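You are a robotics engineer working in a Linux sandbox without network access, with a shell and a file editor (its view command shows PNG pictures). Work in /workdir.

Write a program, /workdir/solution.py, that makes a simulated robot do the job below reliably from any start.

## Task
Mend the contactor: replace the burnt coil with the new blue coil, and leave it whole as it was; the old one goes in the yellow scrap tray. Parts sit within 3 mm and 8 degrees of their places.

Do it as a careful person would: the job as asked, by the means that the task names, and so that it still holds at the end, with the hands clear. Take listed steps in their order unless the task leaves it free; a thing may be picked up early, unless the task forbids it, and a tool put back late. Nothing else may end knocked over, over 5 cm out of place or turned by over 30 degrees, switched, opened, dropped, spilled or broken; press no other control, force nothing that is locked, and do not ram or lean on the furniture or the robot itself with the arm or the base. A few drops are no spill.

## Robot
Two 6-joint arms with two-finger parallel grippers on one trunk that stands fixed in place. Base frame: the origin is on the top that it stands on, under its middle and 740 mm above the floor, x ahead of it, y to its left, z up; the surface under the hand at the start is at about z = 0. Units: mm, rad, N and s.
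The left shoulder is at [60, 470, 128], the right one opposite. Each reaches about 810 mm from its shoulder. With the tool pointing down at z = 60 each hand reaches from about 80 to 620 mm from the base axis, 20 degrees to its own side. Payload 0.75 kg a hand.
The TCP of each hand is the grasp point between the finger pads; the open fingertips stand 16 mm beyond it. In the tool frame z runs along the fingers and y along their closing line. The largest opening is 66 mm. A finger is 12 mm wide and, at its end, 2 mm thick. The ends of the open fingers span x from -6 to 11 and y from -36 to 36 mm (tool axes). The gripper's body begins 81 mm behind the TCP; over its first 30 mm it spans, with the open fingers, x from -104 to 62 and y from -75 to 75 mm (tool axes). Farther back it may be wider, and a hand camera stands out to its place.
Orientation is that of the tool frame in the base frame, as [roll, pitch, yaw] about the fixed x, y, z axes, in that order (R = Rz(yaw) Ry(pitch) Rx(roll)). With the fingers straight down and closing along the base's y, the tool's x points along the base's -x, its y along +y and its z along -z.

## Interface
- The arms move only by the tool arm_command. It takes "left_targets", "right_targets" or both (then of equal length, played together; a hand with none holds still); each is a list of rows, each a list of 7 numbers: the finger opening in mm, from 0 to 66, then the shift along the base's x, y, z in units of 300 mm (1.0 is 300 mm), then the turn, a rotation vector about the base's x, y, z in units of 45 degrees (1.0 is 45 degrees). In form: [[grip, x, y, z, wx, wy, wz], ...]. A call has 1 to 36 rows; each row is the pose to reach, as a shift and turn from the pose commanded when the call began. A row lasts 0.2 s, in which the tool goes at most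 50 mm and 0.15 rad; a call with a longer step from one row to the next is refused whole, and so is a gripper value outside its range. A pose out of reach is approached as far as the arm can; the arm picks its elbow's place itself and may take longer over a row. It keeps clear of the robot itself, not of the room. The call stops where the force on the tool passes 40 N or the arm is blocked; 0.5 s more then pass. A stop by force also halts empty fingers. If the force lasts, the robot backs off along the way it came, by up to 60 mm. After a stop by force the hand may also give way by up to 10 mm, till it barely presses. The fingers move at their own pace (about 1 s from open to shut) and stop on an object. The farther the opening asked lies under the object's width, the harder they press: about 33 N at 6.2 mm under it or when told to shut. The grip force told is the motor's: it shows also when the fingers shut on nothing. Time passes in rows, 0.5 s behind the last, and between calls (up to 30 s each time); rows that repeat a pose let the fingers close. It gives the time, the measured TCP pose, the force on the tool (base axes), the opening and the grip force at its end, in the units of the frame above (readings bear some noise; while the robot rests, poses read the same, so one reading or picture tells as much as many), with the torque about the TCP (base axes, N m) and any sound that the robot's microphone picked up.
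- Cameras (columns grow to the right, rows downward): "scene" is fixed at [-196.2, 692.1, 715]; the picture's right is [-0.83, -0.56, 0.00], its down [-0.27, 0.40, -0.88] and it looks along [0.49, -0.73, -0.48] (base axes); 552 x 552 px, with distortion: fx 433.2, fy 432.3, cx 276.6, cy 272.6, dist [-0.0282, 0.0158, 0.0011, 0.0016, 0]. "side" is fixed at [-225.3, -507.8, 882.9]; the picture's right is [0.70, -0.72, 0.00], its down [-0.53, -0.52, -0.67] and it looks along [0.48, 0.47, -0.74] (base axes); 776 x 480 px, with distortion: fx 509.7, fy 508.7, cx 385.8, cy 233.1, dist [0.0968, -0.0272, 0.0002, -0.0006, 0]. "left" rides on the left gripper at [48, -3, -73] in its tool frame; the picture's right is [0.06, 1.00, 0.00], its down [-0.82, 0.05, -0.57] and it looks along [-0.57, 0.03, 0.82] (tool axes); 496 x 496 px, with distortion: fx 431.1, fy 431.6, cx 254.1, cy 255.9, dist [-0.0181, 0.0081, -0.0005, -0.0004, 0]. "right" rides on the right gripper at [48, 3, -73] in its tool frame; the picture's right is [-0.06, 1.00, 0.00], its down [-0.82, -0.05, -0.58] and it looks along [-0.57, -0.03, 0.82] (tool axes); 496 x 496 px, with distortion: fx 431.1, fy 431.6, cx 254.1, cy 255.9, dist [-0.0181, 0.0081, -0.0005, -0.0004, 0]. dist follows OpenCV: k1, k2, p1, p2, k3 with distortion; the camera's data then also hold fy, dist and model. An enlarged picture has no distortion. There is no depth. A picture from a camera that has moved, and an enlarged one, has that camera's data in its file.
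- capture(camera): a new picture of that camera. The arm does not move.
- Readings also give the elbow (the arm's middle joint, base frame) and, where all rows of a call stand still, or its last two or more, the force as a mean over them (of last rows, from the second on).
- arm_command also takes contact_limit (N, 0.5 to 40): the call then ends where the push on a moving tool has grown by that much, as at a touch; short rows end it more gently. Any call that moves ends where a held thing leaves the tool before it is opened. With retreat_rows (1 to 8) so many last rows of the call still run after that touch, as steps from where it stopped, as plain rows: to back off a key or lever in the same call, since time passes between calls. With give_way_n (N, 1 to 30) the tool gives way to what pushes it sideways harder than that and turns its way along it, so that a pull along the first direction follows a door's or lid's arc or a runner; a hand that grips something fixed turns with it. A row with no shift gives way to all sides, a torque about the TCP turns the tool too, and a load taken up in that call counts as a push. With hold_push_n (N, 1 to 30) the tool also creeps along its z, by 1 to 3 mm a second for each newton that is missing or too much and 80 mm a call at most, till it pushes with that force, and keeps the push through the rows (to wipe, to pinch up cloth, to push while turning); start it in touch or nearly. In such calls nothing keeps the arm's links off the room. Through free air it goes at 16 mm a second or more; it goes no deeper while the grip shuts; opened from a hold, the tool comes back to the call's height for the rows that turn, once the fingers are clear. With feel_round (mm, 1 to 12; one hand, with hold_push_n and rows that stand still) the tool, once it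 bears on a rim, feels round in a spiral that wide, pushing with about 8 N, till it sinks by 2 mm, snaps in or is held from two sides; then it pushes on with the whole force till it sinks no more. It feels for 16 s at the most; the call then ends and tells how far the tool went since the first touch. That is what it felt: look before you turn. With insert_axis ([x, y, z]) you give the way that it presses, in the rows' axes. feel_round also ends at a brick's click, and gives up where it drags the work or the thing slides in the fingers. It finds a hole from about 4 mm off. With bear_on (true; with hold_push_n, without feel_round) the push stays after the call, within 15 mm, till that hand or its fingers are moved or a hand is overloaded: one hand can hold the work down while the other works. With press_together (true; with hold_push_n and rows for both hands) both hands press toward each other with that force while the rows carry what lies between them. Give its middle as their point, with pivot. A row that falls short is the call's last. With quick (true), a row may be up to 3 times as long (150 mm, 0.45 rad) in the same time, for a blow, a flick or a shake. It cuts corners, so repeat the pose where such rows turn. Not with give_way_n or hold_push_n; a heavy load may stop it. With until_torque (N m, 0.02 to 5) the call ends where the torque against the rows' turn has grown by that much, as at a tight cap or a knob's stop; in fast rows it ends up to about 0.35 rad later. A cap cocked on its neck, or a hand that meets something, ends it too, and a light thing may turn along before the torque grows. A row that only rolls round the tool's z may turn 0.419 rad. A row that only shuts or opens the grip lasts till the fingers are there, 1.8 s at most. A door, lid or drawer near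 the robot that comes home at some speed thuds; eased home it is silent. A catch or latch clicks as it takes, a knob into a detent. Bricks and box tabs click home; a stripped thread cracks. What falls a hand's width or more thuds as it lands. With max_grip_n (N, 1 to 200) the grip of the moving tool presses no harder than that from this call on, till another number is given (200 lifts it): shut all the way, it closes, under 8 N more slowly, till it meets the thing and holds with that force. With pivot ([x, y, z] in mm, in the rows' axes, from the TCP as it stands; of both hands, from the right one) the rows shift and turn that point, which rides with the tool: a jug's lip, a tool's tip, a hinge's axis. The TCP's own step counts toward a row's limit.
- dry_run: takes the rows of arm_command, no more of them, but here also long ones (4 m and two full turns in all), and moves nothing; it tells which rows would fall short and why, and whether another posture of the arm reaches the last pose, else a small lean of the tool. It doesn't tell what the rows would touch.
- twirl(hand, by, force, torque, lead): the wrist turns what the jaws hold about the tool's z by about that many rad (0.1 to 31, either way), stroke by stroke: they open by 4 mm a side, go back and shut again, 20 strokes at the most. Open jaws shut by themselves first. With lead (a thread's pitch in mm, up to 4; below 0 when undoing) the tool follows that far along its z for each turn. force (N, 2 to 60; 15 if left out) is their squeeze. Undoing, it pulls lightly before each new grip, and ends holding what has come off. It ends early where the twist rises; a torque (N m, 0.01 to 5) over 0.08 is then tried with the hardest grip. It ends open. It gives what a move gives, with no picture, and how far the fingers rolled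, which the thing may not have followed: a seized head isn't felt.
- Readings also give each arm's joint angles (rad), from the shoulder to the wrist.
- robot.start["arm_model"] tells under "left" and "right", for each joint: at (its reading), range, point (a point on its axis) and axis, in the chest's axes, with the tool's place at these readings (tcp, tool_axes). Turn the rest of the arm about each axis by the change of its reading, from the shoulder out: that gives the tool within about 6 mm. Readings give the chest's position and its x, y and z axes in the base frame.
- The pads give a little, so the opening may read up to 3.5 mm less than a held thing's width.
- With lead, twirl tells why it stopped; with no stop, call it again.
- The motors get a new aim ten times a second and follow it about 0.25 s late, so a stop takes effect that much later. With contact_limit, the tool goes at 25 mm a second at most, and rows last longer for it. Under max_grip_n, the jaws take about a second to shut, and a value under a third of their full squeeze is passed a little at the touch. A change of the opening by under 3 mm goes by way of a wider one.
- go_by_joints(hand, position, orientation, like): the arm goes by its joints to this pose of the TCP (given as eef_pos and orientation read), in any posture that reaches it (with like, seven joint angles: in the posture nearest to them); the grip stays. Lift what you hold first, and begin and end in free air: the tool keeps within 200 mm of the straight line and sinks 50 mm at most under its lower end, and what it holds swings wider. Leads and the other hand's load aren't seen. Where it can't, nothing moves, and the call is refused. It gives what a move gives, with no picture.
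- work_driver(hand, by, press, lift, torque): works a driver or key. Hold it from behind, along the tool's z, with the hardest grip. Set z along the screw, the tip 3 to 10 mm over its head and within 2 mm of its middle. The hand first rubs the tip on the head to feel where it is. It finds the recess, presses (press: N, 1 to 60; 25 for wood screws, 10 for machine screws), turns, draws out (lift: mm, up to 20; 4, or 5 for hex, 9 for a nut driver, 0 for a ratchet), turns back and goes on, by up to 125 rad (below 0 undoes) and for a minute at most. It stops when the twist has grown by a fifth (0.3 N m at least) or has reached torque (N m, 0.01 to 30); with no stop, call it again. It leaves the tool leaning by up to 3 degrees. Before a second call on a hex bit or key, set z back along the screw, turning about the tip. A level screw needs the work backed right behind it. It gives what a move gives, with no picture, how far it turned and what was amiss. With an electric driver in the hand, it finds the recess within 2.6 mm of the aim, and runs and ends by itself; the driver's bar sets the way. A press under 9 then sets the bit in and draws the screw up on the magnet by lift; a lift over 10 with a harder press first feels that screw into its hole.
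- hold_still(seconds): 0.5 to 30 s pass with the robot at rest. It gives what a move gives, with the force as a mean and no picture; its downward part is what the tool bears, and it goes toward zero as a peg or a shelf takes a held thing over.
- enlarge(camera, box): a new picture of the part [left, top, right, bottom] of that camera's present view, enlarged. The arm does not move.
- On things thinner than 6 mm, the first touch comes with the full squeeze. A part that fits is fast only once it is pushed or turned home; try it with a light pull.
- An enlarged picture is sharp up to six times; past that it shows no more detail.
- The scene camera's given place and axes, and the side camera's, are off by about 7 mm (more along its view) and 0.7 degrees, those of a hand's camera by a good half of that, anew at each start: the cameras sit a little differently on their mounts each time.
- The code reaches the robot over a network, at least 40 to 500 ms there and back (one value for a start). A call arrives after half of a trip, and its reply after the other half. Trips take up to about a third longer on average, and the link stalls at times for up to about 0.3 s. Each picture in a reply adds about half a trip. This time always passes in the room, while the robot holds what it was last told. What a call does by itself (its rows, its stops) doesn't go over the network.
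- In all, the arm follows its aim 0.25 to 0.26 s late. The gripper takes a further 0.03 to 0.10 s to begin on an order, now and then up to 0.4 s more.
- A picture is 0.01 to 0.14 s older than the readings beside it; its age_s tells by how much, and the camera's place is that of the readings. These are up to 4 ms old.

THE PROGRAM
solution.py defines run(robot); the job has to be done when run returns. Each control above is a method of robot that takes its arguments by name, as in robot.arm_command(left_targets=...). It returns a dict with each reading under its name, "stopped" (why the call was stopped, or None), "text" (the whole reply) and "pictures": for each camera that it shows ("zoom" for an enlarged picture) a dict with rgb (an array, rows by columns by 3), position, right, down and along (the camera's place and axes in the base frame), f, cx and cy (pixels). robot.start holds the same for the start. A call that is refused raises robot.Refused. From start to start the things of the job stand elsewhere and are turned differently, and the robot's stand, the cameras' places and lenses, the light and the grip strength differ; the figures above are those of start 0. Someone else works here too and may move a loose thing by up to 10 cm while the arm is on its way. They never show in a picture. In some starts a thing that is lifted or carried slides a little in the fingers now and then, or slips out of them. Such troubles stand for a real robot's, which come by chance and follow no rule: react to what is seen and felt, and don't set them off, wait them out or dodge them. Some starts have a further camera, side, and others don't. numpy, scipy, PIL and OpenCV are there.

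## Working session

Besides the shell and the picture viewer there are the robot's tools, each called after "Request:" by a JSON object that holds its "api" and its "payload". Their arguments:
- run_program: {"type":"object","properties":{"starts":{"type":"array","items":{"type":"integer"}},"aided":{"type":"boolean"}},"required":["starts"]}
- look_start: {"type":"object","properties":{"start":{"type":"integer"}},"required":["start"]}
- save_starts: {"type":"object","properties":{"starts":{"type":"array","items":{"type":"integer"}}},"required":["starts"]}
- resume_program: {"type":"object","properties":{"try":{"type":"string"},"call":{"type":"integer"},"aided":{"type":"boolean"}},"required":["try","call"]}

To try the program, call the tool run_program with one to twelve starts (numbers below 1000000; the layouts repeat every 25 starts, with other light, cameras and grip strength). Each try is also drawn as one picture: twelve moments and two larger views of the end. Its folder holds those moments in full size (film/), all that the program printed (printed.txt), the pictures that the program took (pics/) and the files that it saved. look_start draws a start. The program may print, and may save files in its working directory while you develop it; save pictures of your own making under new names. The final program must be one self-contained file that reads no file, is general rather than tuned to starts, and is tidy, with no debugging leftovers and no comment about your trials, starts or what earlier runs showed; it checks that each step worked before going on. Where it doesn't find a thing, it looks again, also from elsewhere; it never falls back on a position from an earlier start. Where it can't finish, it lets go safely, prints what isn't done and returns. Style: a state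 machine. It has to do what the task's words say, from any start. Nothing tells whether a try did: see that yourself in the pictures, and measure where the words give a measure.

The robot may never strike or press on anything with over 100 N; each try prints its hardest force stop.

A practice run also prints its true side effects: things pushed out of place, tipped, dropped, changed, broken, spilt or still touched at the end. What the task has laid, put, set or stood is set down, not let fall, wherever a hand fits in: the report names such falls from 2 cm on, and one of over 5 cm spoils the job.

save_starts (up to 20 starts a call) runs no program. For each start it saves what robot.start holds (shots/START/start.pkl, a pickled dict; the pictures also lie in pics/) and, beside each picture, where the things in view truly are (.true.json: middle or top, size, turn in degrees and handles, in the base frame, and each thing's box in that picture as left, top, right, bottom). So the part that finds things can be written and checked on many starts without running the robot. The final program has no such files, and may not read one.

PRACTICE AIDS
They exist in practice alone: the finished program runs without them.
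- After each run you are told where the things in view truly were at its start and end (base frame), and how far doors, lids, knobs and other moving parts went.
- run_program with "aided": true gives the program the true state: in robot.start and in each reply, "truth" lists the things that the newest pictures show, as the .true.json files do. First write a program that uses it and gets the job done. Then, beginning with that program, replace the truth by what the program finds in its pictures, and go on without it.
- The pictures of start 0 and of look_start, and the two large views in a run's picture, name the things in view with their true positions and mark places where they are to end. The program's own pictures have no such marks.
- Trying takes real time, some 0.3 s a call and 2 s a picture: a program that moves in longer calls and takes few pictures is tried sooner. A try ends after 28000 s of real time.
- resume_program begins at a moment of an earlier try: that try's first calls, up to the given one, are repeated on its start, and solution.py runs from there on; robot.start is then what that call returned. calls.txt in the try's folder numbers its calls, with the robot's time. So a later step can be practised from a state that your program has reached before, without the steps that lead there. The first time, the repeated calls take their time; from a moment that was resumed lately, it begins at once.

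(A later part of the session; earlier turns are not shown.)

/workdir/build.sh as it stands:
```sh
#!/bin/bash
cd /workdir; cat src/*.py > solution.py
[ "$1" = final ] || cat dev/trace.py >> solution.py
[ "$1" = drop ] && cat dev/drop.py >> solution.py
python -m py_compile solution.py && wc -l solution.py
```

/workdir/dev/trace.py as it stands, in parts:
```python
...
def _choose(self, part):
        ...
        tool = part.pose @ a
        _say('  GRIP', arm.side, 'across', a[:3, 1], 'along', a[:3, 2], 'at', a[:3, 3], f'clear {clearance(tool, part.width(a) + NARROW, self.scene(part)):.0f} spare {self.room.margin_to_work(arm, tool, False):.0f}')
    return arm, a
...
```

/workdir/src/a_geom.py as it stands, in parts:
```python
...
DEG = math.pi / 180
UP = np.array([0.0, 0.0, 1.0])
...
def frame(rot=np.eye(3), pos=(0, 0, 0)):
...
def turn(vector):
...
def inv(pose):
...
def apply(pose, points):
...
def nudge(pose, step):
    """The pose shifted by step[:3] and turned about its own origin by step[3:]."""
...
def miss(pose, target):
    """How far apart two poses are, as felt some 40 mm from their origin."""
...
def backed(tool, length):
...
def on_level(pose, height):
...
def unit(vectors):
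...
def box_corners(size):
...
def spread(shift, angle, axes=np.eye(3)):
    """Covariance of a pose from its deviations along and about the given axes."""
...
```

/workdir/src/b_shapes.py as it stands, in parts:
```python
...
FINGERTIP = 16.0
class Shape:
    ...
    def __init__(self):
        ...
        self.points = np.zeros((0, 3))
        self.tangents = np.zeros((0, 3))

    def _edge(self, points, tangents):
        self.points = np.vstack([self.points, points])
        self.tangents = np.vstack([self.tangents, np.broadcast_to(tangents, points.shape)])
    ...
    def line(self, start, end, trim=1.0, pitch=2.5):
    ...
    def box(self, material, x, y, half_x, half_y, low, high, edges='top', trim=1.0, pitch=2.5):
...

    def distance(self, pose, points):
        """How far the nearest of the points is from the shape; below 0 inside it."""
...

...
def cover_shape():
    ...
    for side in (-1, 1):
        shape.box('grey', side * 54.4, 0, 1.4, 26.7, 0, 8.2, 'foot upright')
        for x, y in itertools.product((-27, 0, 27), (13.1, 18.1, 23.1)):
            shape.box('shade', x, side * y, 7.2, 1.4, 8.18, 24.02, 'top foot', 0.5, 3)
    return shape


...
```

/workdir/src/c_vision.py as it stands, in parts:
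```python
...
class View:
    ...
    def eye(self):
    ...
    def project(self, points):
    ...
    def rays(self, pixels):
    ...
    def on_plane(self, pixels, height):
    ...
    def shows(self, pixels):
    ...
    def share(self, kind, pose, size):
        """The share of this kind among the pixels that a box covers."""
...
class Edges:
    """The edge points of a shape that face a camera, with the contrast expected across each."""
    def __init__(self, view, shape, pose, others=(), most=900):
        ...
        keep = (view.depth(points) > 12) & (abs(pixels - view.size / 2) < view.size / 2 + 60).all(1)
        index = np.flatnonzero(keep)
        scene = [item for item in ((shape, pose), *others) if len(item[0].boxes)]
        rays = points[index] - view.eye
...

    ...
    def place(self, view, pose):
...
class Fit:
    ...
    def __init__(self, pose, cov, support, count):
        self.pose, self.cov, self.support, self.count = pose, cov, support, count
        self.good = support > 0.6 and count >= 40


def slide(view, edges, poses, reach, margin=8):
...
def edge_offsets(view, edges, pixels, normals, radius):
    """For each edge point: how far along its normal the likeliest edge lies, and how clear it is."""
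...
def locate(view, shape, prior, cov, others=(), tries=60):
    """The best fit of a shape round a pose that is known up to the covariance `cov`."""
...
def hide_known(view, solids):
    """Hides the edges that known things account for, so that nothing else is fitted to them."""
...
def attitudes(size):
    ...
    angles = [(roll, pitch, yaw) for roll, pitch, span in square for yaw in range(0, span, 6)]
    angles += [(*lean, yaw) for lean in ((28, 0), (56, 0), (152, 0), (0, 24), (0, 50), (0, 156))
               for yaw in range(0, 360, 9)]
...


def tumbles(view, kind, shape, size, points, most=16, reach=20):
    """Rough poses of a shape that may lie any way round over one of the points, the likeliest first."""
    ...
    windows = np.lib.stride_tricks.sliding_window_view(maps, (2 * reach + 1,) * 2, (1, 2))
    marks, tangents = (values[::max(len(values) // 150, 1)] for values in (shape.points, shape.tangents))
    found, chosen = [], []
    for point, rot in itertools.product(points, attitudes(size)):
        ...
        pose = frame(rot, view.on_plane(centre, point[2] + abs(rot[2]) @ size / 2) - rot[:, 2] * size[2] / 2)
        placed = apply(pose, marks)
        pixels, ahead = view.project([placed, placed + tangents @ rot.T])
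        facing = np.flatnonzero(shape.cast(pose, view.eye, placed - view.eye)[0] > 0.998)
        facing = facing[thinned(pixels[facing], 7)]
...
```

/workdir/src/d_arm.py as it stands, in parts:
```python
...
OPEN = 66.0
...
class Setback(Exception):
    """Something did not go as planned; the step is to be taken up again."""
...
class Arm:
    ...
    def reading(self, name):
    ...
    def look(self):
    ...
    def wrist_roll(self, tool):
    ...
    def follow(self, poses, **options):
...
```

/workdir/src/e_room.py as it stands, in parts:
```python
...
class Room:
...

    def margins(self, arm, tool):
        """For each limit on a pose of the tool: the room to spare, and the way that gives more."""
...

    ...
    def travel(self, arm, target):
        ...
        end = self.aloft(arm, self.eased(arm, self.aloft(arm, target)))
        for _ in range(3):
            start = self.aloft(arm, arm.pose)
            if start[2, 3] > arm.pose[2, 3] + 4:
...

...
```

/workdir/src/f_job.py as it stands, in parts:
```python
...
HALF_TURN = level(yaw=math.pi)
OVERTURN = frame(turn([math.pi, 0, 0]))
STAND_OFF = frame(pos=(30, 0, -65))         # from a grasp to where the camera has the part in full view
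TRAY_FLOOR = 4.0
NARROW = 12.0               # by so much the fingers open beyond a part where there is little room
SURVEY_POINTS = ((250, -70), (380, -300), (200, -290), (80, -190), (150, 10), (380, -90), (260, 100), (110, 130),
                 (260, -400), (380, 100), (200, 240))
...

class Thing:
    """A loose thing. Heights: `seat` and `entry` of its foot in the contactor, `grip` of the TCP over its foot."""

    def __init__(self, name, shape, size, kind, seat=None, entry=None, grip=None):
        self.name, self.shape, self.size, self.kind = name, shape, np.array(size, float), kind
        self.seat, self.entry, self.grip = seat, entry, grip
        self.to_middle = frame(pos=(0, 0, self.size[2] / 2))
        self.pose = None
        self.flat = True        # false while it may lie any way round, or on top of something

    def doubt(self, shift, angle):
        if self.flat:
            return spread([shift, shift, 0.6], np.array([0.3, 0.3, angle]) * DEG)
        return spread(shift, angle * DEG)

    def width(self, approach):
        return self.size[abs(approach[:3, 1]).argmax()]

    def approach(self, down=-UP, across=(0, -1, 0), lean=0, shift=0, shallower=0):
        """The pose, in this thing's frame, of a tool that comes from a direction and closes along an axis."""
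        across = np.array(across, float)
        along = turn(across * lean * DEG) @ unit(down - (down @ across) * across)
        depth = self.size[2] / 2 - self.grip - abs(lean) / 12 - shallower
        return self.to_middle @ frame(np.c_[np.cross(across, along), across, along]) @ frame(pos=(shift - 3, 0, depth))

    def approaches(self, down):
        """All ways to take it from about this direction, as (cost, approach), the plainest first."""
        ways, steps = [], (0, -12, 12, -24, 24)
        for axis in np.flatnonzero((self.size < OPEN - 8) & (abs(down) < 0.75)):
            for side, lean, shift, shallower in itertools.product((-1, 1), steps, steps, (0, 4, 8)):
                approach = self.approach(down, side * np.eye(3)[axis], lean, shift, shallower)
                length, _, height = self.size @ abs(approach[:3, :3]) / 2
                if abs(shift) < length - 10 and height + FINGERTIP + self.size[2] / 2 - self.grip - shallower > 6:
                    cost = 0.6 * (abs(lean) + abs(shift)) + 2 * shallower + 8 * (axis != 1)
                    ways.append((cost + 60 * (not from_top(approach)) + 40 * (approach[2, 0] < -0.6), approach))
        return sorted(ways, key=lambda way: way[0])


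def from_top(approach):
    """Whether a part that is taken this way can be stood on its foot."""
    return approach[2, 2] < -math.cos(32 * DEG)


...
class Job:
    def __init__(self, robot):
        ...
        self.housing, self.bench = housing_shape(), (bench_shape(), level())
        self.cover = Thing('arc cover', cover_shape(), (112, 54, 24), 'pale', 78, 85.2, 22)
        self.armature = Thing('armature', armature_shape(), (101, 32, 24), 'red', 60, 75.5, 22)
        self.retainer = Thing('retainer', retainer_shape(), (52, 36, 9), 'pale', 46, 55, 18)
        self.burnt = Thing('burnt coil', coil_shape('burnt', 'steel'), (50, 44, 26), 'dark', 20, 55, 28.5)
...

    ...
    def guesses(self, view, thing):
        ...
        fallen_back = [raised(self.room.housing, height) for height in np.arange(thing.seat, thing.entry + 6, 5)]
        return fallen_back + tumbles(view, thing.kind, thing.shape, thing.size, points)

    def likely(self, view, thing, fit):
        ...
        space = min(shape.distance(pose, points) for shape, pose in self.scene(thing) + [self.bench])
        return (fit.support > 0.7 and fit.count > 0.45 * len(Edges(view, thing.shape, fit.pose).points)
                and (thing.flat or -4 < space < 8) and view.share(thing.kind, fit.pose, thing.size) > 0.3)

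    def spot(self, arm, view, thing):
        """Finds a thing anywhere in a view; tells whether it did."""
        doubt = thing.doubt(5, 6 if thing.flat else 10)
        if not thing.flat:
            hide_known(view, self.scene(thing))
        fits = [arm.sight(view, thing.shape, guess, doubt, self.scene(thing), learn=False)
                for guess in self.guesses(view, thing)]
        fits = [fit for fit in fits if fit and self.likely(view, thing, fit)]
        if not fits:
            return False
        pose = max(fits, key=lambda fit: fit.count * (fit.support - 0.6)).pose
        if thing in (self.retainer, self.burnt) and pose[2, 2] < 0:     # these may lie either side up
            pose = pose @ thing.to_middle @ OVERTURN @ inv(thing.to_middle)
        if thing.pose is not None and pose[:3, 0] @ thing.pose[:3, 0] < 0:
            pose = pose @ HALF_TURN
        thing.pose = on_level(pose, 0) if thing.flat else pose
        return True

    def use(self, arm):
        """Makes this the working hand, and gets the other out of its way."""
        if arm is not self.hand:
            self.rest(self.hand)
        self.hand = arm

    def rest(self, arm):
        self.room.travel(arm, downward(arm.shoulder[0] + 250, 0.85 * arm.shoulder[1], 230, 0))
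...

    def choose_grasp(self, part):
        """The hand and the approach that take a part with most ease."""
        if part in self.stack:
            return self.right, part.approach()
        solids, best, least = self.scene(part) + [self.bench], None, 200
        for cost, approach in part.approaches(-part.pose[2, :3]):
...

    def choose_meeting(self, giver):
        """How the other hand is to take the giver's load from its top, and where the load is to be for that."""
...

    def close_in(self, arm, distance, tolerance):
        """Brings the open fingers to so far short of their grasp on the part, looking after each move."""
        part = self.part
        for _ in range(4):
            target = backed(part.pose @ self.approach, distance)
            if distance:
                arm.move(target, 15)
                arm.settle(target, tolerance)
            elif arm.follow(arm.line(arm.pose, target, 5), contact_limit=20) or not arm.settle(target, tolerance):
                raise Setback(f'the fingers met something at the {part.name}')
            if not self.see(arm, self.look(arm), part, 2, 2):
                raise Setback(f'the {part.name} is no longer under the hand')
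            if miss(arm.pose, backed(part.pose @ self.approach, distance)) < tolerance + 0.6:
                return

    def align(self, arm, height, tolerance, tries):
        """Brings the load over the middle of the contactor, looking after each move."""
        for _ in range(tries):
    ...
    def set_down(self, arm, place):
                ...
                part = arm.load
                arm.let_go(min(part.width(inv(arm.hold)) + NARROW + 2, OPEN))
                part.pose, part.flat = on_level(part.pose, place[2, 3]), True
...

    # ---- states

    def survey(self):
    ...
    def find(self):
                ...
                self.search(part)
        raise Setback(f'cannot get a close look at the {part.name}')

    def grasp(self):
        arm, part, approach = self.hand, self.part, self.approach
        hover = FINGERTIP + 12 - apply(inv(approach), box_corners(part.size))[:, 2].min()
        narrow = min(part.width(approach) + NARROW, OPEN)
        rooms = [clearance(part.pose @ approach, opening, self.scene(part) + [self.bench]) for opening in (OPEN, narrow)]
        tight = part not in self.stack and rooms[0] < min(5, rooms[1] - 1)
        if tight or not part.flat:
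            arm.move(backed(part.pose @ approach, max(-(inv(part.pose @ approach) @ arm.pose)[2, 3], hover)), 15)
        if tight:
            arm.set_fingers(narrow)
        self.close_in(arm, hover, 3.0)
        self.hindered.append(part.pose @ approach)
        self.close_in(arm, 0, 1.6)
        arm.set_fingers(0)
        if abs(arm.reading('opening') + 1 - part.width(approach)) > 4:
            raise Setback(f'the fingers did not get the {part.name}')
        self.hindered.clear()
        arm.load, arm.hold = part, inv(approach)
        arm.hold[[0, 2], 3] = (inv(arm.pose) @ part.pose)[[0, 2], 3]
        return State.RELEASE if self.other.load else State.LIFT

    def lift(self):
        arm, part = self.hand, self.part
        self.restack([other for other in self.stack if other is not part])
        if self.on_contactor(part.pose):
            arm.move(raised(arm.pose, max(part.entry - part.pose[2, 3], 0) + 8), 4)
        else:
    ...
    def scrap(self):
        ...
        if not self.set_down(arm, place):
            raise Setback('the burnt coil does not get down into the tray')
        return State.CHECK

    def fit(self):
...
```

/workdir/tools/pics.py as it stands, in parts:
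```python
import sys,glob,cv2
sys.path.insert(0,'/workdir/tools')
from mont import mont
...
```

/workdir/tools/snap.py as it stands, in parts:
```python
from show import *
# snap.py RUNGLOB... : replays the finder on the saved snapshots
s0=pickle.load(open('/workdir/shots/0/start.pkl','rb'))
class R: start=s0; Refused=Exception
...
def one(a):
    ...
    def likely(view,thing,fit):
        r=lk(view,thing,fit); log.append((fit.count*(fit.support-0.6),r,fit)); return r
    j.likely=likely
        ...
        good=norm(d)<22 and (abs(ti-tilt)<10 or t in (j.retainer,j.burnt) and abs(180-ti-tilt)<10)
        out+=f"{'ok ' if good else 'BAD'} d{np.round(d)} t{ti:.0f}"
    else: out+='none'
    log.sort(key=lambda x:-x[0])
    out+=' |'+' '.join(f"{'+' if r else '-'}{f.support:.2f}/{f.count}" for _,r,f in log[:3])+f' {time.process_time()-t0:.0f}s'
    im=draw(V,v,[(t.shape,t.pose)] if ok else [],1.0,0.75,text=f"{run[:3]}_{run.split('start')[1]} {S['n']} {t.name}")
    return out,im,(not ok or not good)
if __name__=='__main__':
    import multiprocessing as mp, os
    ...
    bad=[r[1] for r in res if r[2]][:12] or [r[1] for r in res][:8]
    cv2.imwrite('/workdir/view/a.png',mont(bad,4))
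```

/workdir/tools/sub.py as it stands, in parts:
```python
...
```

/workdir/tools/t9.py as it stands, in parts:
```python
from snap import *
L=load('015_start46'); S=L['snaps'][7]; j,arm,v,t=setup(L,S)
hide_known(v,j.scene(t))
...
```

```bash
cd /workdir && cat > /tmp/e.py <<'E'
import sys; sys.path.insert(0,'/workdir/tools')
from sub import *
between(F,"class Thing:","def from_top(",'''class Thing:
    """A loose thing. Heights: `seat` and `entry` of its foot in the contactor, `grip` of the TCP over its foot,
    and `skirt` of the hollow under it."""

    def __init__(self, name, shape, size, kind, seat=None, entry=None, grip=None, skirt=0.0):
        self.name, self.shape, self.size, self.kind = name, shape, np.array(size, float), kind
        self.seat, self.entry, self.grip, self.skirt = seat, entry, grip, skirt
        self.to_middle = frame(pos=(0, 0, self.size[2] / 2))
        self.overturn = frame(turn([math.pi, 0, 0]), (0, 0, self.size[2] + skirt))
        self.pose = None
        self.flat = True        # false while it may lie any way round, or on top of something

    def doubt(self, shift, angle):
        if self.flat:
            return spread([shift, shift, 0.6], np.array([0.3, 0.3, angle]) * DEG)
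        return spread(shift, angle * DEG)

    def width(self, approach):
        return (self.size - UP * self.skirt)[abs(approach[:3, 1]).argmax()]

    def approach(self, down=-UP, across=(0, -1, 0), lean=0, shift=0, shallower=0):
        """The pose, in this thing's frame, of a tool that comes from a direction and closes along an axis."""
        across = np.array(across, float)
        along = turn(across * lean * DEG) @ unit(down - (down @ across) * across)
        middle = UP * (self.size[2] + self.skirt * abs(across[2])) / 2
        depth = self.size[2] / 2 - self.grip - abs(lean) / 12 - shallower
        return frame(np.c_[np.cross(across, along), across, along], middle) @ frame(pos=(shift - 3, 0, depth))

    def approaches(self, down, rolls=(0,)):
        """All ways to take it from about this direction, as (cost, approach), the plainest first.

        Fingers that come with a roll turn the thing square to themselves as they close.
        """
        ways, steps = [], (0, -12, 12, -24, 24)
        for axis in np.flatnonzero((self.size < OPEN - 8) & (abs(down) < 0.75)):
            for side, lean, shift, shallower in itertools.product((-1, 1), steps, steps + (-38, 38), (0, 4, 8)):
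                approach = self.approach(down, side * np.eye(3)[axis], lean, shift, shallower)
                length, _, height = self.size @ abs(approach[:3, :3]) / 2
                if abs(shift) < length - 10 and height + FINGERTIP + self.size[2] / 2 - self.grip - shallower > 6:
                    cost = (0.6 * (abs(lean) + abs(shift)) + 2 * shallower + 8 * (axis != 1)
                            + 60 * (not from_top(approach)) + 40 * (approach[2, 0] < -0.6))
                    ways += [(cost + 1.5 * abs(roll), approach @ frame(turn([roll * DEG, 0, 0]))) for roll in rolls]
        return sorted(ways, key=lambda way: way[0])


def squared(approach):
    """The approach without its roll."""
    return nudge(approach, np.r_[0, 0, 0, np.cross(approach[:3, 1], np.round(approach[:3, 1]))])


''')
sub(F,"OVERTURN = frame(turn([math.pi, 0, 0]))\n","")
sub(F,"NARROW = 12.0               # by so much the fingers open beyond a part where there is little room\n","")
sub(F,"78, 85.2, 22)","78, 85.2, 22, 8.2)")
sub(F,"46, 55, 18)","46, 55, 18.7)")
between(F,"    def spot(self","    def use(self",'''    def spot(self, arm, view, thing):
        """Finds a thing anywhere in a view; tells whether it did."""
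        def fits(guesses, shift, angle):
            found = [arm.sight(view, thing.shape, guess, thing.doubt(shift, angle), self.scene(thing), learn=False)
                     for guess in guesses]
            return sorted(filter(None, found), key=lambda fit: -fit.merit)

        if not thing.flat:
            self.room.hide_leaflet(view)
            hide_known(view, self.scene(thing))
        found = fits(self.guesses(view, thing), 5, 6 if thing.flat else 10)
        if not thing.flat:
            found += fits([fit.pose @ thing.overturn for fit in found[:3]], 2, 4)
        found = [fit for fit in found if self.likely(view, thing, fit)]
        if not found:
            return False
        pose = max(found, key=lambda fit: fit.merit).pose
        if thing in (self.retainer, self.burnt) and pose[2, 2] < 0:     # these may lie either side up
            pose = pose @ thing.overturn
        if thing.pose is not None and pose[:3, 0] @ thing.pose[:3, 0] < 0:
            pose = pose @ HALF_TURN
        thing.pose = on_level(pose, 0) if thing.flat else pose
        return True

''')
sub(C,'''        self.good = support > 0.6 and count >= 40
''','''        self.good = support > 0.6 and count >= 40
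        self.merit = count * (support - 0.6)
''')
sub(E,'''    def margins(self, arm, tool):''','''    def hide_leaflet(self, view):
        pixels = np.dstack(np.meshgrid(*map(np.arange, view.size)))
        view.free[(view.rays(pixels)[..., 2] >= 0) | (self.leaflet_gaps(view.on_plane(pixels, 0)) < 3)] = 0

    def margins(self, arm, tool):''')
between(F,"    def choose_grasp(self","    def choose_meeting(",'''    def gape(self, part, approach):
        """The opening that leaves the fingers most room round a part, and that room."""
        solids = self.scene(part) + [self.bench, (part.shape, part.pose)]
        rooms = {}
        for opening in (OPEN, part.width(approach) + 22, part.width(approach) + 12):
            if opening <= OPEN and part not in self.stack and max(rooms.values(), default=0) < 3.5:
                rooms[opening] = clearance(part.pose @ approach, opening, solids)
        return max(rooms.items(), key=lambda item: item[1] + item[0] / 50, default=(OPEN, np.inf))

    def choose_grasp(self, part):
        """The hand and the approach that take a part with most ease."""
        if part in self.stack:
            return self.right, part.approach()
        best, least = None, 220
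        for cost, approach in part.approaches(-part.pose[2, :3], (0, -12, 12, -24, 24)):
            if cost > least:
                break
            tool, room = part.pose @ approach, self.gape(part, approach)[1]
            cost += 8 * max(3 - room, 0) + 30 * sum(miss(tool, pose) < 10 for pose in self.hindered)
            for arm in (self.right, self.left):
                spare = self.room.margin_to_work(arm, tool, False)
                total = (cost + 25 * (not self.handy(arm, approach)) + 1.2 * abs(arm.wrist_roll(tool))
                         + 8 * max(-spare, 0) + 0.15 * max(25 - spare, 0))
                if total < least and spare > -14 and room > -2.5:
                    best, least = (arm, approach), total
        if best is None:
            raise Setback(f'no hand can reach the {part.name}')
        return best

''')
between(F,"    def close_in(self","    def align(self",'''    def close_in(self, arm, distance, tolerance):
        """Brings the open fingers to so far short of their grasp on the part, looking after each move."""
        part = self.part
        for _ in range(4):
            target = backed(part.pose @ self.approach, distance)
            if distance and part.flat:
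                arm.move(target, 15)
            elif arm.follow(arm.line(arm.pose, target, 5), contact_limit=20):
                raise Setback(f'the fingers met something at the {part.name}')
            if not arm.settle(target, tolerance):
                raise Setback(f'the fingers do not get to the {part.name}')
            if not self.see(arm, self.look(arm), part, 2, 2):
                raise Setback(f'the {part.name} is no longer under the hand')
            if miss(arm.pose, backed(part.pose @ self.approach, distance)) < tolerance + 0.6:
                return

''')
sub(F,"arm.let_go(min(part.width(inv(arm.hold)) + NARROW + 2, OPEN))","arm.let_go(min(part.width(inv(arm.hold)) + 14, OPEN))")
sub(F,'''            if part in self.stack:
                raise Setback(f'cannot make out the {part.name} in the contactor')
''','''            if part in self.stack:
                self.unseat(part)
''')
between(F,"    def grasp(self):","        return State.RELEASE if",'''    def grasp(self):
        arm, part, approach = self.hand, self.part, self.approach
        hover = FINGERTIP + 12 - apply(inv(approach), box_corners(part.size))[:, 2].min()
        opening = self.gape(part, approach)[0]
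        if opening < OPEN or not part.flat:
            arm.move(backed(part.pose @ approach, max(-(inv(part.pose @ approach) @ arm.pose)[2, 3], hover)), 15)
        if opening < OPEN:
            arm.set_fingers(opening)
        self.hindered.append(part.pose @ approach)
        self.close_in(arm, hover, 3.0)
        self.close_in(arm, 0, 1.6)
        arm.set_fingers(0)
        if abs(arm.reading('opening') + 1.5 - part.width(approach)) > 4:
            raise Setback(f'the fingers did not get the {part.name}')
        self.hindered.clear()
        short = (inv(arm.pose) @ part.pose @ approach)[:3, 3] * (1, 0, 1)
        arm.load, arm.hold = part, frame(pos=short) @ inv(squared(approach))
''')
sub(F,'''            self.restack([other for other in self.stack if other is not part])
            part.flat = False
''','''            self.unseat(part)
''')
sub(F,'''    # ---- states
''','''    def unseat(self, part):
        """Notes that a part is not where it should be, and may lie any way round."""
        self.restack([other for other in self.stack if other is not part])
        part.flat = False

    # ---- states
''')
sub(F,'''            raise Setback('the burnt coil does not get down into the tray')
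''','''            raise Setback('the burnt coil does not get down into the tray')
        self.burnt.flat = False
''')
sub('/workdir/dev/trace.py',"f'clear {clearance(tool, part.width(a) + NARROW, self.scene(part)):.0f} spare","f'gape {np.array(self.gape(part, a))} spare")
sub('/workdir/tools/snap.py',"log.append((fit.count*(fit.support-0.6),r,fit))","log.append((fit.merit,r,fit))")
sub('/workdir/tools/snap.py','''        out+=f"{'ok ' if good else 'BAD'} d{np.round(d)} t{ti:.0f}"
''','''        out+=f"{'ok ' if good else 'BAD'} d{np.round(d)} t{ti:.0f}"
        if os.environ.get('G'):
            for a in (j.left,j.right): a.mount=arm.mount
            t1=time.process_time()
            try: a,ap=j.choose_grasp(t); out+=f" [{a.side[0]} y{np.round(ap[:3,1],1)} z{np.round(ap[:3,2],1)} {np.round(ap[:3,3])} {np.round(j.gape(t,ap))} {time.process_time()-t1:.0f}s]"
            except Setback: out+=f' [NO GRASP {time.process_time()-t1:.0f}s]'
''')
sub('/workdir/tools/snap.py',"from show import *\n","from show import *\nimport os\n")
E
python /tmp/e.py && ./build.sh drop && G=1 OMP_NUM_THREADS=1 python tools/snap.py 023_start51 023_start47 023_start52 | cut -c5-220
```

```text
1914 solution.py
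start51 v13 arc cove true [311.0, -40.0, 29.0] -81.0 108 none |-0.61/273 -0.60/265 15s
start51 v14 arc cove true [311.0, -40.0, 29.0] -81.0 108 none |-0.68/280 -0.67/268 -0.67/207 13s
start51 v16 arc cove true [311.0, -40.0, 29.0] -81.0 108 none |-0.79/92 -0.73/91 -0.65/117 11s
start51 v17 arc cove true [311.0, -40.0, 29.0] -81.0 108 none | 11s
start51 v18 arc cove true [311.0, -40.0, 29.0] -81.0 108 none | 12s
start51 v20 arc cove true [311.0, -40.0, 29.0] -81.0 108 none | 0s
start51 v22 arc cove true [311.0, -40.0, 29.0] -81.0 108 none | 0s
start51 v23 arc cove true [311.0, -40.0, 29.0] -81.0 108 ok  d[ 2. -1.  1.] t107 [l y[ 0.  0. -1.] z[ 0.4 -0.9  0. ] [-40.   4.  16.] [38.  3.] 22s] |+0.84/302 +0.83/304 -0.75/270 38s
start51 v28 arc cove true [311.0, -40.0, 29.0] -81.0 108 none |-0.65/183 -0.61/166 20s
start51 v29 arc cove true [311.0, -40.0, 29.0] -81.0 108 ok  d[ 1.  1. -2.] t108 [r y[-0.   0.2  1. ] z[ 0.2 -1.   0.2] [-42.   2.  16.] [38.  3.] 21s] |+0.75/263 -0.73/146 -0.72/142 39s
start51 v31 arc cove true [311.0, -40.0, 29.0] -81.0 108 ok  d[ 3. -0. -5.] t107 [r y[-0.   0.2  1. ] z[ 0.2 -1.   0.2] [-42.   3.  16.] [38.  2.] 23s] |-0.84/204 +0.81/215 -0.80/188 44s
start51 v32 arc cove true [311.0, -40.0, 29.0] -81.0 108 ok  d[ 2.  1. -2.] t108 [r y[-0.   0.2  1. ] z[ 0.2 -1.   0.2] [-42.   1.  16.] [38.  3.] 19s] |-0.89/171 -0.86/186 +0.97/122 35s
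start51 v34 arc cove true [311.0, -40.0, 29.0] -81.0 108 none | 0s
start47 v19 arc cove true [178.0, -57.0, 27.0] -85.0 90 none |-0.64/264 -0.64/147 -0.62/269 16s
start47 v20 arc cove true [178.0, -57.0, 27.0] -85.0 90 ok  d[-0.  0. -5.] t90 [l y[0. 0. 1.] z[0. 1. 0.] [  3. -10.  16.] [28.  3.] 2s] |+0.78/198 -0.72/197 -0.74/142 18s
start47 v24 arc cove true [173.0, -57.0, 27.0] -84.0 90 none |-0.74/143 -0.67/228 -0.62/367 21s
start47 v25 arc cove true [173.0, -57.0, 27.0] -84.0 90 none |-0.68/284 -0.68/290 -0.63/277 16s
start47 v29 arc cove true [169.0, -58.0, 27.0] -84.0 90 ok  d[-0. -3.  1.] t89 [l y[0. 0. 1.] z[0. 1. 0.] [  3. -10.  16.] [38.  8.] 2s] |+0.75/224 -0.75/103 -0.64/248 22s
start47 v30 arc cove true [169.0, -58.0, 27.0] -84.0 90 ok  d[ 0. -2.  1.] t89 [l y[0. 0. 1.] z[0. 1. 0.] [  3. -10.  16.] [38.  8.] 2s] |+0.90/154 +0.84/185 -0.84/172 21s
start47 v34 arc cove true [165.0, -58.0, 27.0] -84.0 90 none |-0.77/249 -0.75/206 -0.72/201 20s
start47 v35 arc cove true [165.0, -58.0, 27.0] -84.0 90 ok  d[ 0. -2. -1.] t90 [l y[0. 0. 1.] z[-0.  1.  0.] [  3. -10.  16.] [38.  9.] 1s] |+0.74/286 +0.71/287 -0.79/143 17s
start52 v19 arc cove true [148.0, -134.0, 12.0] -92.0 0 ok  d[-11.   0.   0.] t0 [r y[ 0. -1.  0.] z[-0.  0. -1.] [-3.  0. 22.] [66.  4.] 0s] |+0.81/399 +0.80/402 -0.79/394 17s
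start52 v39 retainer true [250.0, -70.0, 51.0] -90.0 0 ok  d[-11.   0.   2.] t1 [r y[ 0. -1.  0.] z[ 0.  0. -1.] [-3.  0. 19.] [66. 10.] 0s] |+0.95/106 +0.95/106 +0.95/105 11s
start52 v55 burnt co true [203.0, -291.0, 17.0] -99.0 0 ok  d[-11.   1.   1.] t5 [r y[ 0. -1.  0.] z[ 0.  0. -1.] [-3.  0. 28.] [66.  7.] 0s] |+0.94/168 +0.93/131 -0.86/142 11s
start52 v69 new coil true [125.0, 165.0, 22.0] -8.0 90 ok  d[-10.   6.  -4.] t91 [l y[ 0.  0. -1.] z[ 0. -1.  0.] [ 3. 16. 13.] [66. 19.] 1s] |+0.93/153 +0.92/154 -0.93/151 10s
start52 v74 new coil true [111.0, 84.0, 13.0] 12.0 0 ok  d[-10.   5.  -3.] t1 [r y[ 0. -1.  0.] z[ 0.  0. -1.] [-3.  0. 28.] [66. 11.] 0s] |+0.94/154 +0.95/152 +0.93/133 9s
start52 v95 retainer true [344.0, -183.0, 5.0] -93.0 0 BAD d[-9.  1. -1.] t11 [r y[ 1.  -0.   0.2] z[ 0.2  0.1 -1. ] [ 0. -5. 19.] [66.  3.] 4s] |+0.85/135 +0.81/151 +0.81/144 12s
```

```bash
cd /workdir/tools && cat > t11.py <<'E'
from snap import *
ims=[]
for run,n,rx in (('023_start51',13,108),('023_start51',14,108),('023_start51',28,108),('023_start47',19,90),('023_start47',24,90),('023_start47',25,90),('023_start47',34,90),('015_start46',111,90)):
    L=load(run); S=[s for s in L['snaps'] if s['n']==n][0]; j,arm,v,t=setup(L,S); c,yaw,tilt=S['truth'][TN[t.name]]
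    j.room.hide_leaflet(v); hide_known(v,j.scene(t))
    off=j.room.housing[:3,3]-np.array([250,-70,0]); F=[]
    for r in (rx,-rx):
        P=frame(Rotation.from_euler('xyz',(r,0,yaw),degrees=True).as_matrix(),c+off)@inv(t.to_middle)
        F.append(locate(v,t.shape,P,t.doubt(3,3),j.scene(t)))
    f=max(F,key=lambda f:f.merit)
    e=Edges(v,t.shape,f.pose,j.scene(t)); px,nm=e.place(v,f.pose); o,s=edge_offsets(v,e,px,nm,2); b=(abs(o)<1.2)*np.minimum(2*s,1); sh=v.shows(px)
    pts=apply(f.pose,t.shape.points)
    print(run,n,f'{f.support:.2f}/{f.count} of',len(Edges(v,t.shape,f.pose).points),'share %.2f'%v.share(t.kind,f.pose,t.size),'space %.1f'%min(sh_.distance(p,pts) for sh_,p in j.scene(t)+[j.bench]),j.likely(v,t,f))
    m=np.int32(px.mean(0)); k=2; x0,y0=np.clip(m-115,0,496-230)
    im=cv2.resize(v.rgb[y0:y0+230,x0:x0+230,::-1],None,fx=k,fy=k,interpolation=cv2.INTER_CUBIC).copy()
    for p,q,w in zip(px,b,sh):
        if w: cv2.circle(im,np.int32(np.round((p-(x0,y0)+0.5)*k-0.5)),1,(0,255,0) if q>0.75 else (0,255,255) if q>0.3 else (0,0,255),-1)
    ims.append(im)
cv2.imwrite('/workdir/view/a.png',mont(ims,4))
E
OMP_NUM_THREADS=1 python t11.py
```

```text
023_start51 13 0.76/343 of 404 share 0.65 space 0.3 True
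023_start51 14 0.76/277 of 339 share 0.63 space -1.1 True
023_start51 28 0.71/310 of 325 share 0.63 space 0.6 True
023_start47 19 0.68/259 of 297 share 0.52 space 1.3 False
023_start47 24 0.62/365 of 386 share 0.52 space 1.5 False
023_start47 25 0.68/286 of 298 share 0.54 space 1.4 False
023_start47 34 0.60/372 of 392 share 0.52 space 2.2 False
015_start46 111 0.72/326 of 341 share 0.38 space 1.2 True
```

View /workdir/view/a.png

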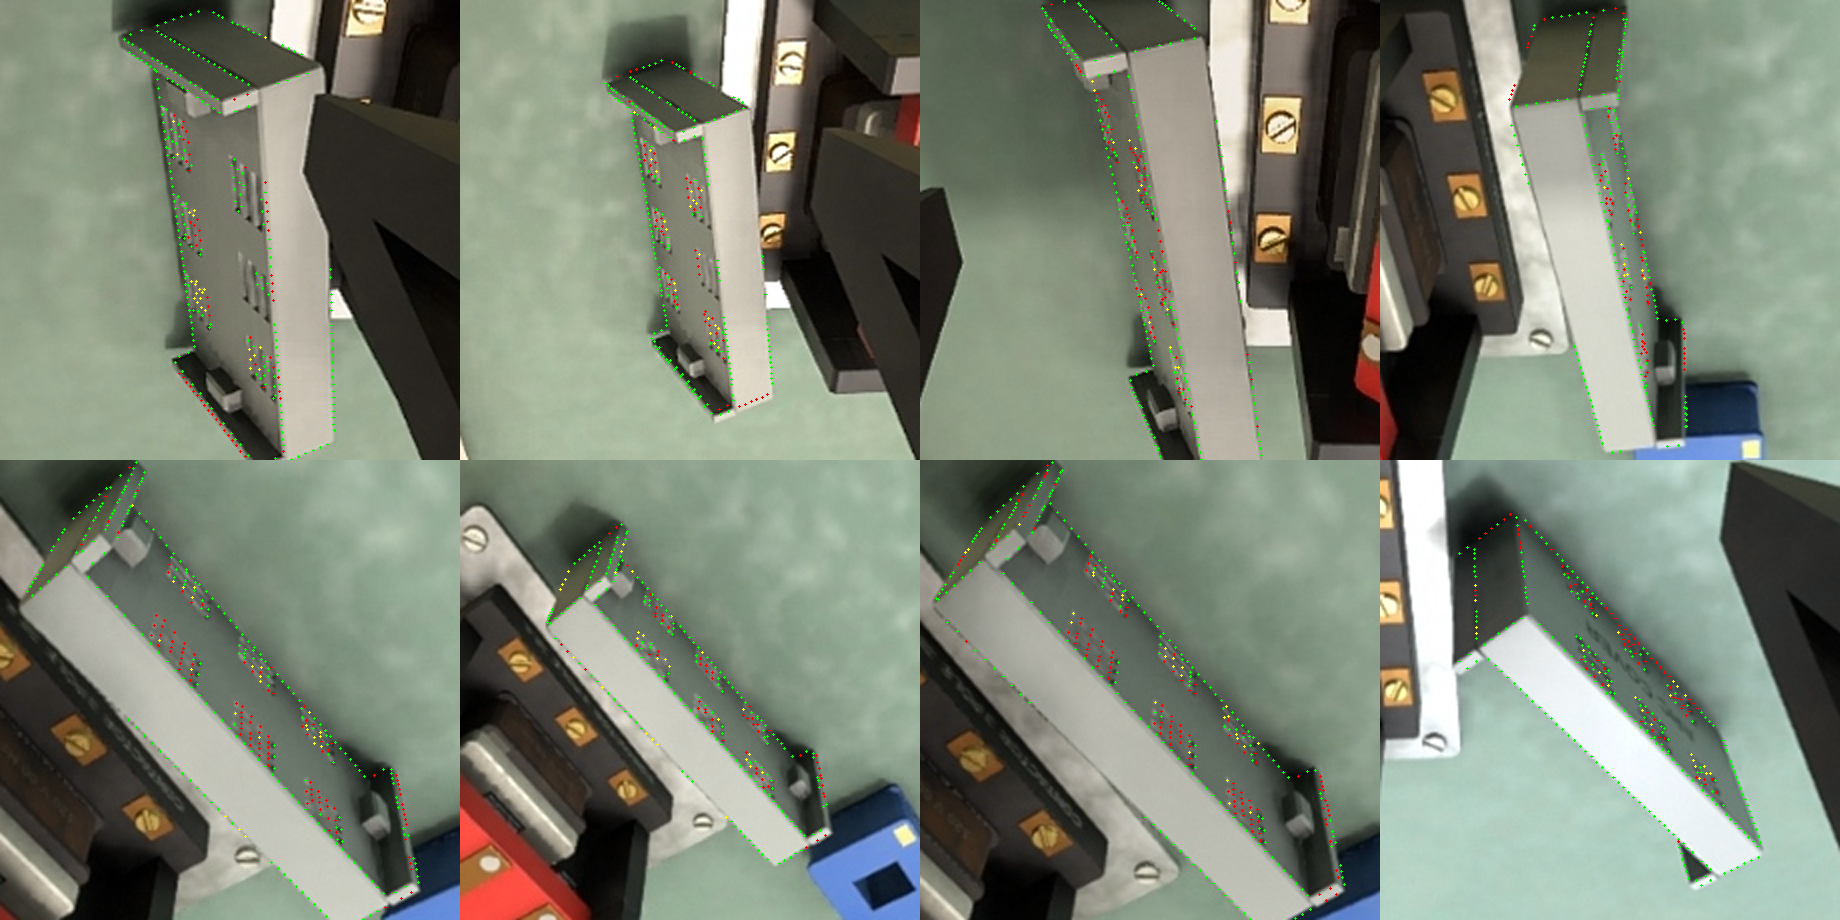

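```bash
cd /workdir && cat > /tmp/e.py <<'E'
import sys; sys.path.insert(0,'/workdir/tools')
from sub import *
sub(B,'''        self.tangents = np.zeros((0, 3))

''','''        self.tangents = np.zeros((0, 3))
        self.slots = np.inf     # the points from this index on are those of slots, dark only while they face up

''')
sub(B,'''    def distance(self, pose, points):''','''    def marked(self, pose):
        """The mask of the points that show as edges at this pose."""
        return (np.arange(len(self.points)) < self.slots) | (abs(pose[2, 2]) > 0.7)

    def distance(self, pose, points):''')
sub(B,'''0, 8.2, 'foot upright')
        for x, y in itertools.product((-27, 0, 27), (13.1, 18.1, 23.1)):
            shape.box('shade', x, side * y, 7.2, 1.4, 8.18, 24.02, 'top foot', 0.5, 3)
''','''0, 8.2, 'foot upright')
    shape.slots = len(shape.points)
    for x, y, side in itertools.product((-27, 0, 27), (13.1, 18.1, 23.1), (-1, 1)):
        shape.box('shade', x, side * y, 7.2, 1.4, 8.18, 24.02, 'top foot', 0.5, 3)
''')
sub(C,"        index = np.flatnonzero(keep)\n","        index = np.flatnonzero(keep & shape.marked(pose))\n")
sub(C,'''    marks, tangents = (values[::max(len(values) // 150, 1)] for values in (shape.points, shape.tangents))
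''','')
sub(C,'''        placed = apply(pose, marks)
        pixels, ahead = view.project([placed, placed + tangents @ rot.T])
''','''        marks = np.flatnonzero(shape.marked(pose))
        marks = marks[::max(len(marks) // 150, 1)]
        placed = apply(pose, shape.points[marks])
        pixels, ahead = view.project([placed, placed + shape.tangents[marks] @ rot.T])
''')
sub(C,"((28, 0), (56, 0), (152, 0),","((28, 0), (56, 0), (115, 0), (152, 0),")
E
python /tmp/e.py && ./build.sh drop && OMP_NUM_THREADS=1 python tools/snap.py 023_start51 023_start47 023_start50 015_start46 | cut -c5-220
```

```text
1921 solution.py
start51 v13 arc cove true [311.0, -40.0, 29.0] -81.0 108 ok  d[ 1.  1. -1.] t107 |+0.85/218 +0.76/188 -0.72/225 18s
start51 v14 arc cove true [311.0, -40.0, 29.0] -81.0 108 ok  d[ 3. -3.  3.] t108 |-0.88/191 +0.80/191 -0.80/185 18s
start51 v16 arc cove true [311.0, -40.0, 29.0] -81.0 108 none |-0.79/92 -0.73/91 -0.64/104 14s
start51 v17 arc cove true [311.0, -40.0, 29.0] -81.0 108 none |-0.72/102 -0.64/105 -0.63/103 13s
start51 v18 arc cove true [311.0, -40.0, 29.0] -81.0 108 none |-0.67/130 -0.62/143 -0.60/126 15s
start51 v20 arc cove true [311.0, -40.0, 29.0] -81.0 108 none | 0s
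start51 v22 arc cove true [311.0, -40.0, 29.0] -81.0 108 none | 0s
start51 v23 arc cove true [311.0, -40.0, 29.0] -81.0 108 ok  d[ 2. -0.  0.] t107 |+0.90/185 +0.87/201 +0.86/194 17s
start51 v28 arc cove true [311.0, -40.0, 29.0] -81.0 108 ok  d[ 1.  1. -2.] t108 |+0.90/212 +0.88/223 +0.70/207 21s
start51 v29 arc cove true [311.0, -40.0, 29.0] -81.0 108 ok  d[ 1.  1. -2.] t108 |+0.90/193 +0.76/190 -0.75/194 18s
start51 v31 arc cove true [311.0, -40.0, 29.0] -81.0 108 ok  d[ 2.  0. -1.] t107 |+0.94/159 +0.86/164 +0.85/164 21s
start51 v32 arc cove true [311.0, -40.0, 29.0] -81.0 108 BAD d[-3. -0. -4.] t66 |-0.87/159 -0.90/139 -0.90/139 17s
start51 v34 arc cove true [311.0, -40.0, 29.0] -81.0 108 none | 0s
start47 v19 arc cove true [178.0, -57.0, 27.0] -85.0 90 none |-0.83/183 -0.73/196 -0.72/179 17s
start47 v20 arc cove true [178.0, -57.0, 27.0] -85.0 90 ok  d[-1. -8.  6.] t90 |-0.90/161 +0.90/157 +0.84/155 17s
start47 v24 arc cove true [173.0, -57.0, 27.0] -84.0 90 ok  d[-0. -3. -1.] t90 |+0.84/223 +0.74/227 +0.74/195 18s
start47 v25 arc cove true [173.0, -57.0, 27.0] -84.0 90 ok  d[ 0. -3. -1.] t90 |+0.84/195 -0.79/193 -0.77/175 16s
start47 v29 arc cove true [169.0, -58.0, 27.0] -84.0 90 ok  d[-0. -3.  1.] t89 |+0.77/192 -0.75/103 -0.68/201 19s
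start47 v30 arc cove true [169.0, -58.0, 27.0] -84.0 90 ok  d[ 0. -2.  1.] t89 |+0.91/151 +0.86/177 +0.79/189 17s
start47 v34 arc cove true [165.0, -58.0, 27.0] -84.0 90 ok  d[-0. -3. -0.] t90 |+0.87/223 +0.78/224 -0.76/194 18s
start47 v35 arc cove true [165.0, -58.0, 27.0] -84.0 90 ok  d[-0. -2. -1.] t90 |+0.88/189 +0.86/193 +0.85/191 17s
start50 v16 arc cove true [124.0, 20.0, 12.0] -33.0 180 ok  d[ 0. -2. -0.] t180 |+0.92/406 +0.92/402 +0.90/399 23s
start50 v36 retainer true [250.0, -70.0, 51.0] -90.0 0 ok  d[ 1. -3.  1.] t0 |+1.00/82 +1.00/82 +1.00/82 16s
start50 v64 retainer true [67.0, 92.0, 5.0] -65.0 0 BAD d[252. 225.  12.] t27 |-0.71/89 +0.78/55 -0.70/80 12s
start50 v65 retainer true [67.0, 92.0, 5.0] -65.0 0 ok  d[ 2. -4.  4.] t1 |-1.00/68 -1.00/68 +0.98/66 14s
start46 v19 arc cove true [335.0, -177.0, 12.0] -82.0 180 ok  d[-9.  4.  1.] t177 |+0.85/109 -0.89/82 +0.79/110 24s
start46 v20 arc cove true [335.0, -177.0, 12.0] -82.0 180 ok  d[-9.  5. -1.] t179 |+0.95/243 +0.94/245 -0.99/215 20s
start46 v22 arc cove true [335.0, -177.0, 12.0] -82.0 180 ok  d[-9.  5. -0.] t180 |+0.95/419 +0.94/421 +0.93/383 19s
start46 v43 retainer true [250.0, -70.0, 51.0] -90.0 0 ok  d[-10.   2.   1.] t2 |+0.88/84 +0.88/81 +0.90/74 12s
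start46 v63 new coil true [155.0, 62.0, 13.0] 132.0 0 ok  d[-9.  3. -1.] t1 |+0.99/177 +0.99/179 +0.98/178 9s
start46 v106 arc cove true [155.0, -35.0, 27.0] -52.0 90 none |-0.79/109 -0.66/123 -0.61/122 14s
start46 v111 arc cove true [155.0, -35.0, 27.0] -52.0 90 ok  d[-9.  1.  1.] t90 |+0.81/207 +0.75/209 +0.72/211 14s
start46 v114 arc cove true [148.0, -29.0, 27.0] -55.0 90 ok  d[-9.  3. -0.] t90 |+0.90/225 +0.90/226 +0.86/228 13s
start46 v117 arc cove true [148.0, -29.0, 27.0] -55.0 90 ok  d[-9.  3. -0.] t90 |+0.96/229 +0.94/223 +0.72/234 15s
```

```bash
cd /workdir && cat > /tmp/e.py <<'E'
import sys; sys.path.insert(0,'/workdir/tools')
from sub import *
sub(F,'''        return (fit.support > 0.7 and fit.count > 0.45 * len(Edges(view, thing.shape, fit.pose).points)
                and (thing.flat or -4 < space < 8) and view.share(thing.kind, fit.pose, thing.size) > 0.3)
''','''        rests = thing.flat or (abs(space) < 3 + view.depth(fit.pose[:3, 3]) / 40 and fit.merit > 18)
        return (rests and fit.support > 0.7 and fit.count > 0.45 * len(Edges(view, thing.shape, fit.pose).points)
                and view.share(thing.kind, fit.pose, thing.size) > 0.3)
''')
sub(F,"        return fallen_back + tumbles(","        return [thing.pose] + fallen_back + tumbles(")
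between(F,"        for _ in range(3):\n            arm, self.approach = self.choose_grasp","        raise Setback(f'cannot get a close look at the {part",'''        for _ in range(4):
            arm, self.approach = self.choose_grasp(part)
            self.use(arm)
            self.room.travel(arm, part.pose @ self.approach @ STAND_OFF)
            view, expected = self.look(arm), part.pose
            if part.flat and self.see(arm, view, part, 6, 5):
                return State.GRASP
            if part in self.stack:
                self.unseat(part)
            if not self.spot(arm, view, part):
                self.search(part)
            elif miss(part.pose, expected) < 9:
                return State.GRASP
''')
E
python /tmp/e.py && ./build.sh drop && OMP_NUM_THREADS=1 python tools/snap.py 023_start51 023_start50 | cut -c5-220 | grep -v ' ok '
```

```text
1924 solution.py
start51 v16 arc cove true [311.0, -40.0, 29.0] -81.0 108 none |-0.79/92 -0.73/91 -0.64/104 16s
start51 v17 arc cove true [311.0, -40.0, 29.0] -81.0 108 none |-0.72/102 -0.73/65 -0.64/105 17s
start51 v18 arc cove true [311.0, -40.0, 29.0] -81.0 108 none |-0.89/46 -0.67/130 -0.62/143 16s
start51 v20 arc cove true [311.0, -40.0, 29.0] -81.0 108 none | 1s
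start51 v22 arc cove true [311.0, -40.0, 29.0] -81.0 108 none | 0s
start51 v34 arc cove true [311.0, -40.0, 29.0] -81.0 108 none | 1s
start50 v64 retainer true [67.0, 92.0, 5.0] -65.0 0 none |-0.71/89 -0.78/55 -0.70/80 10s
```

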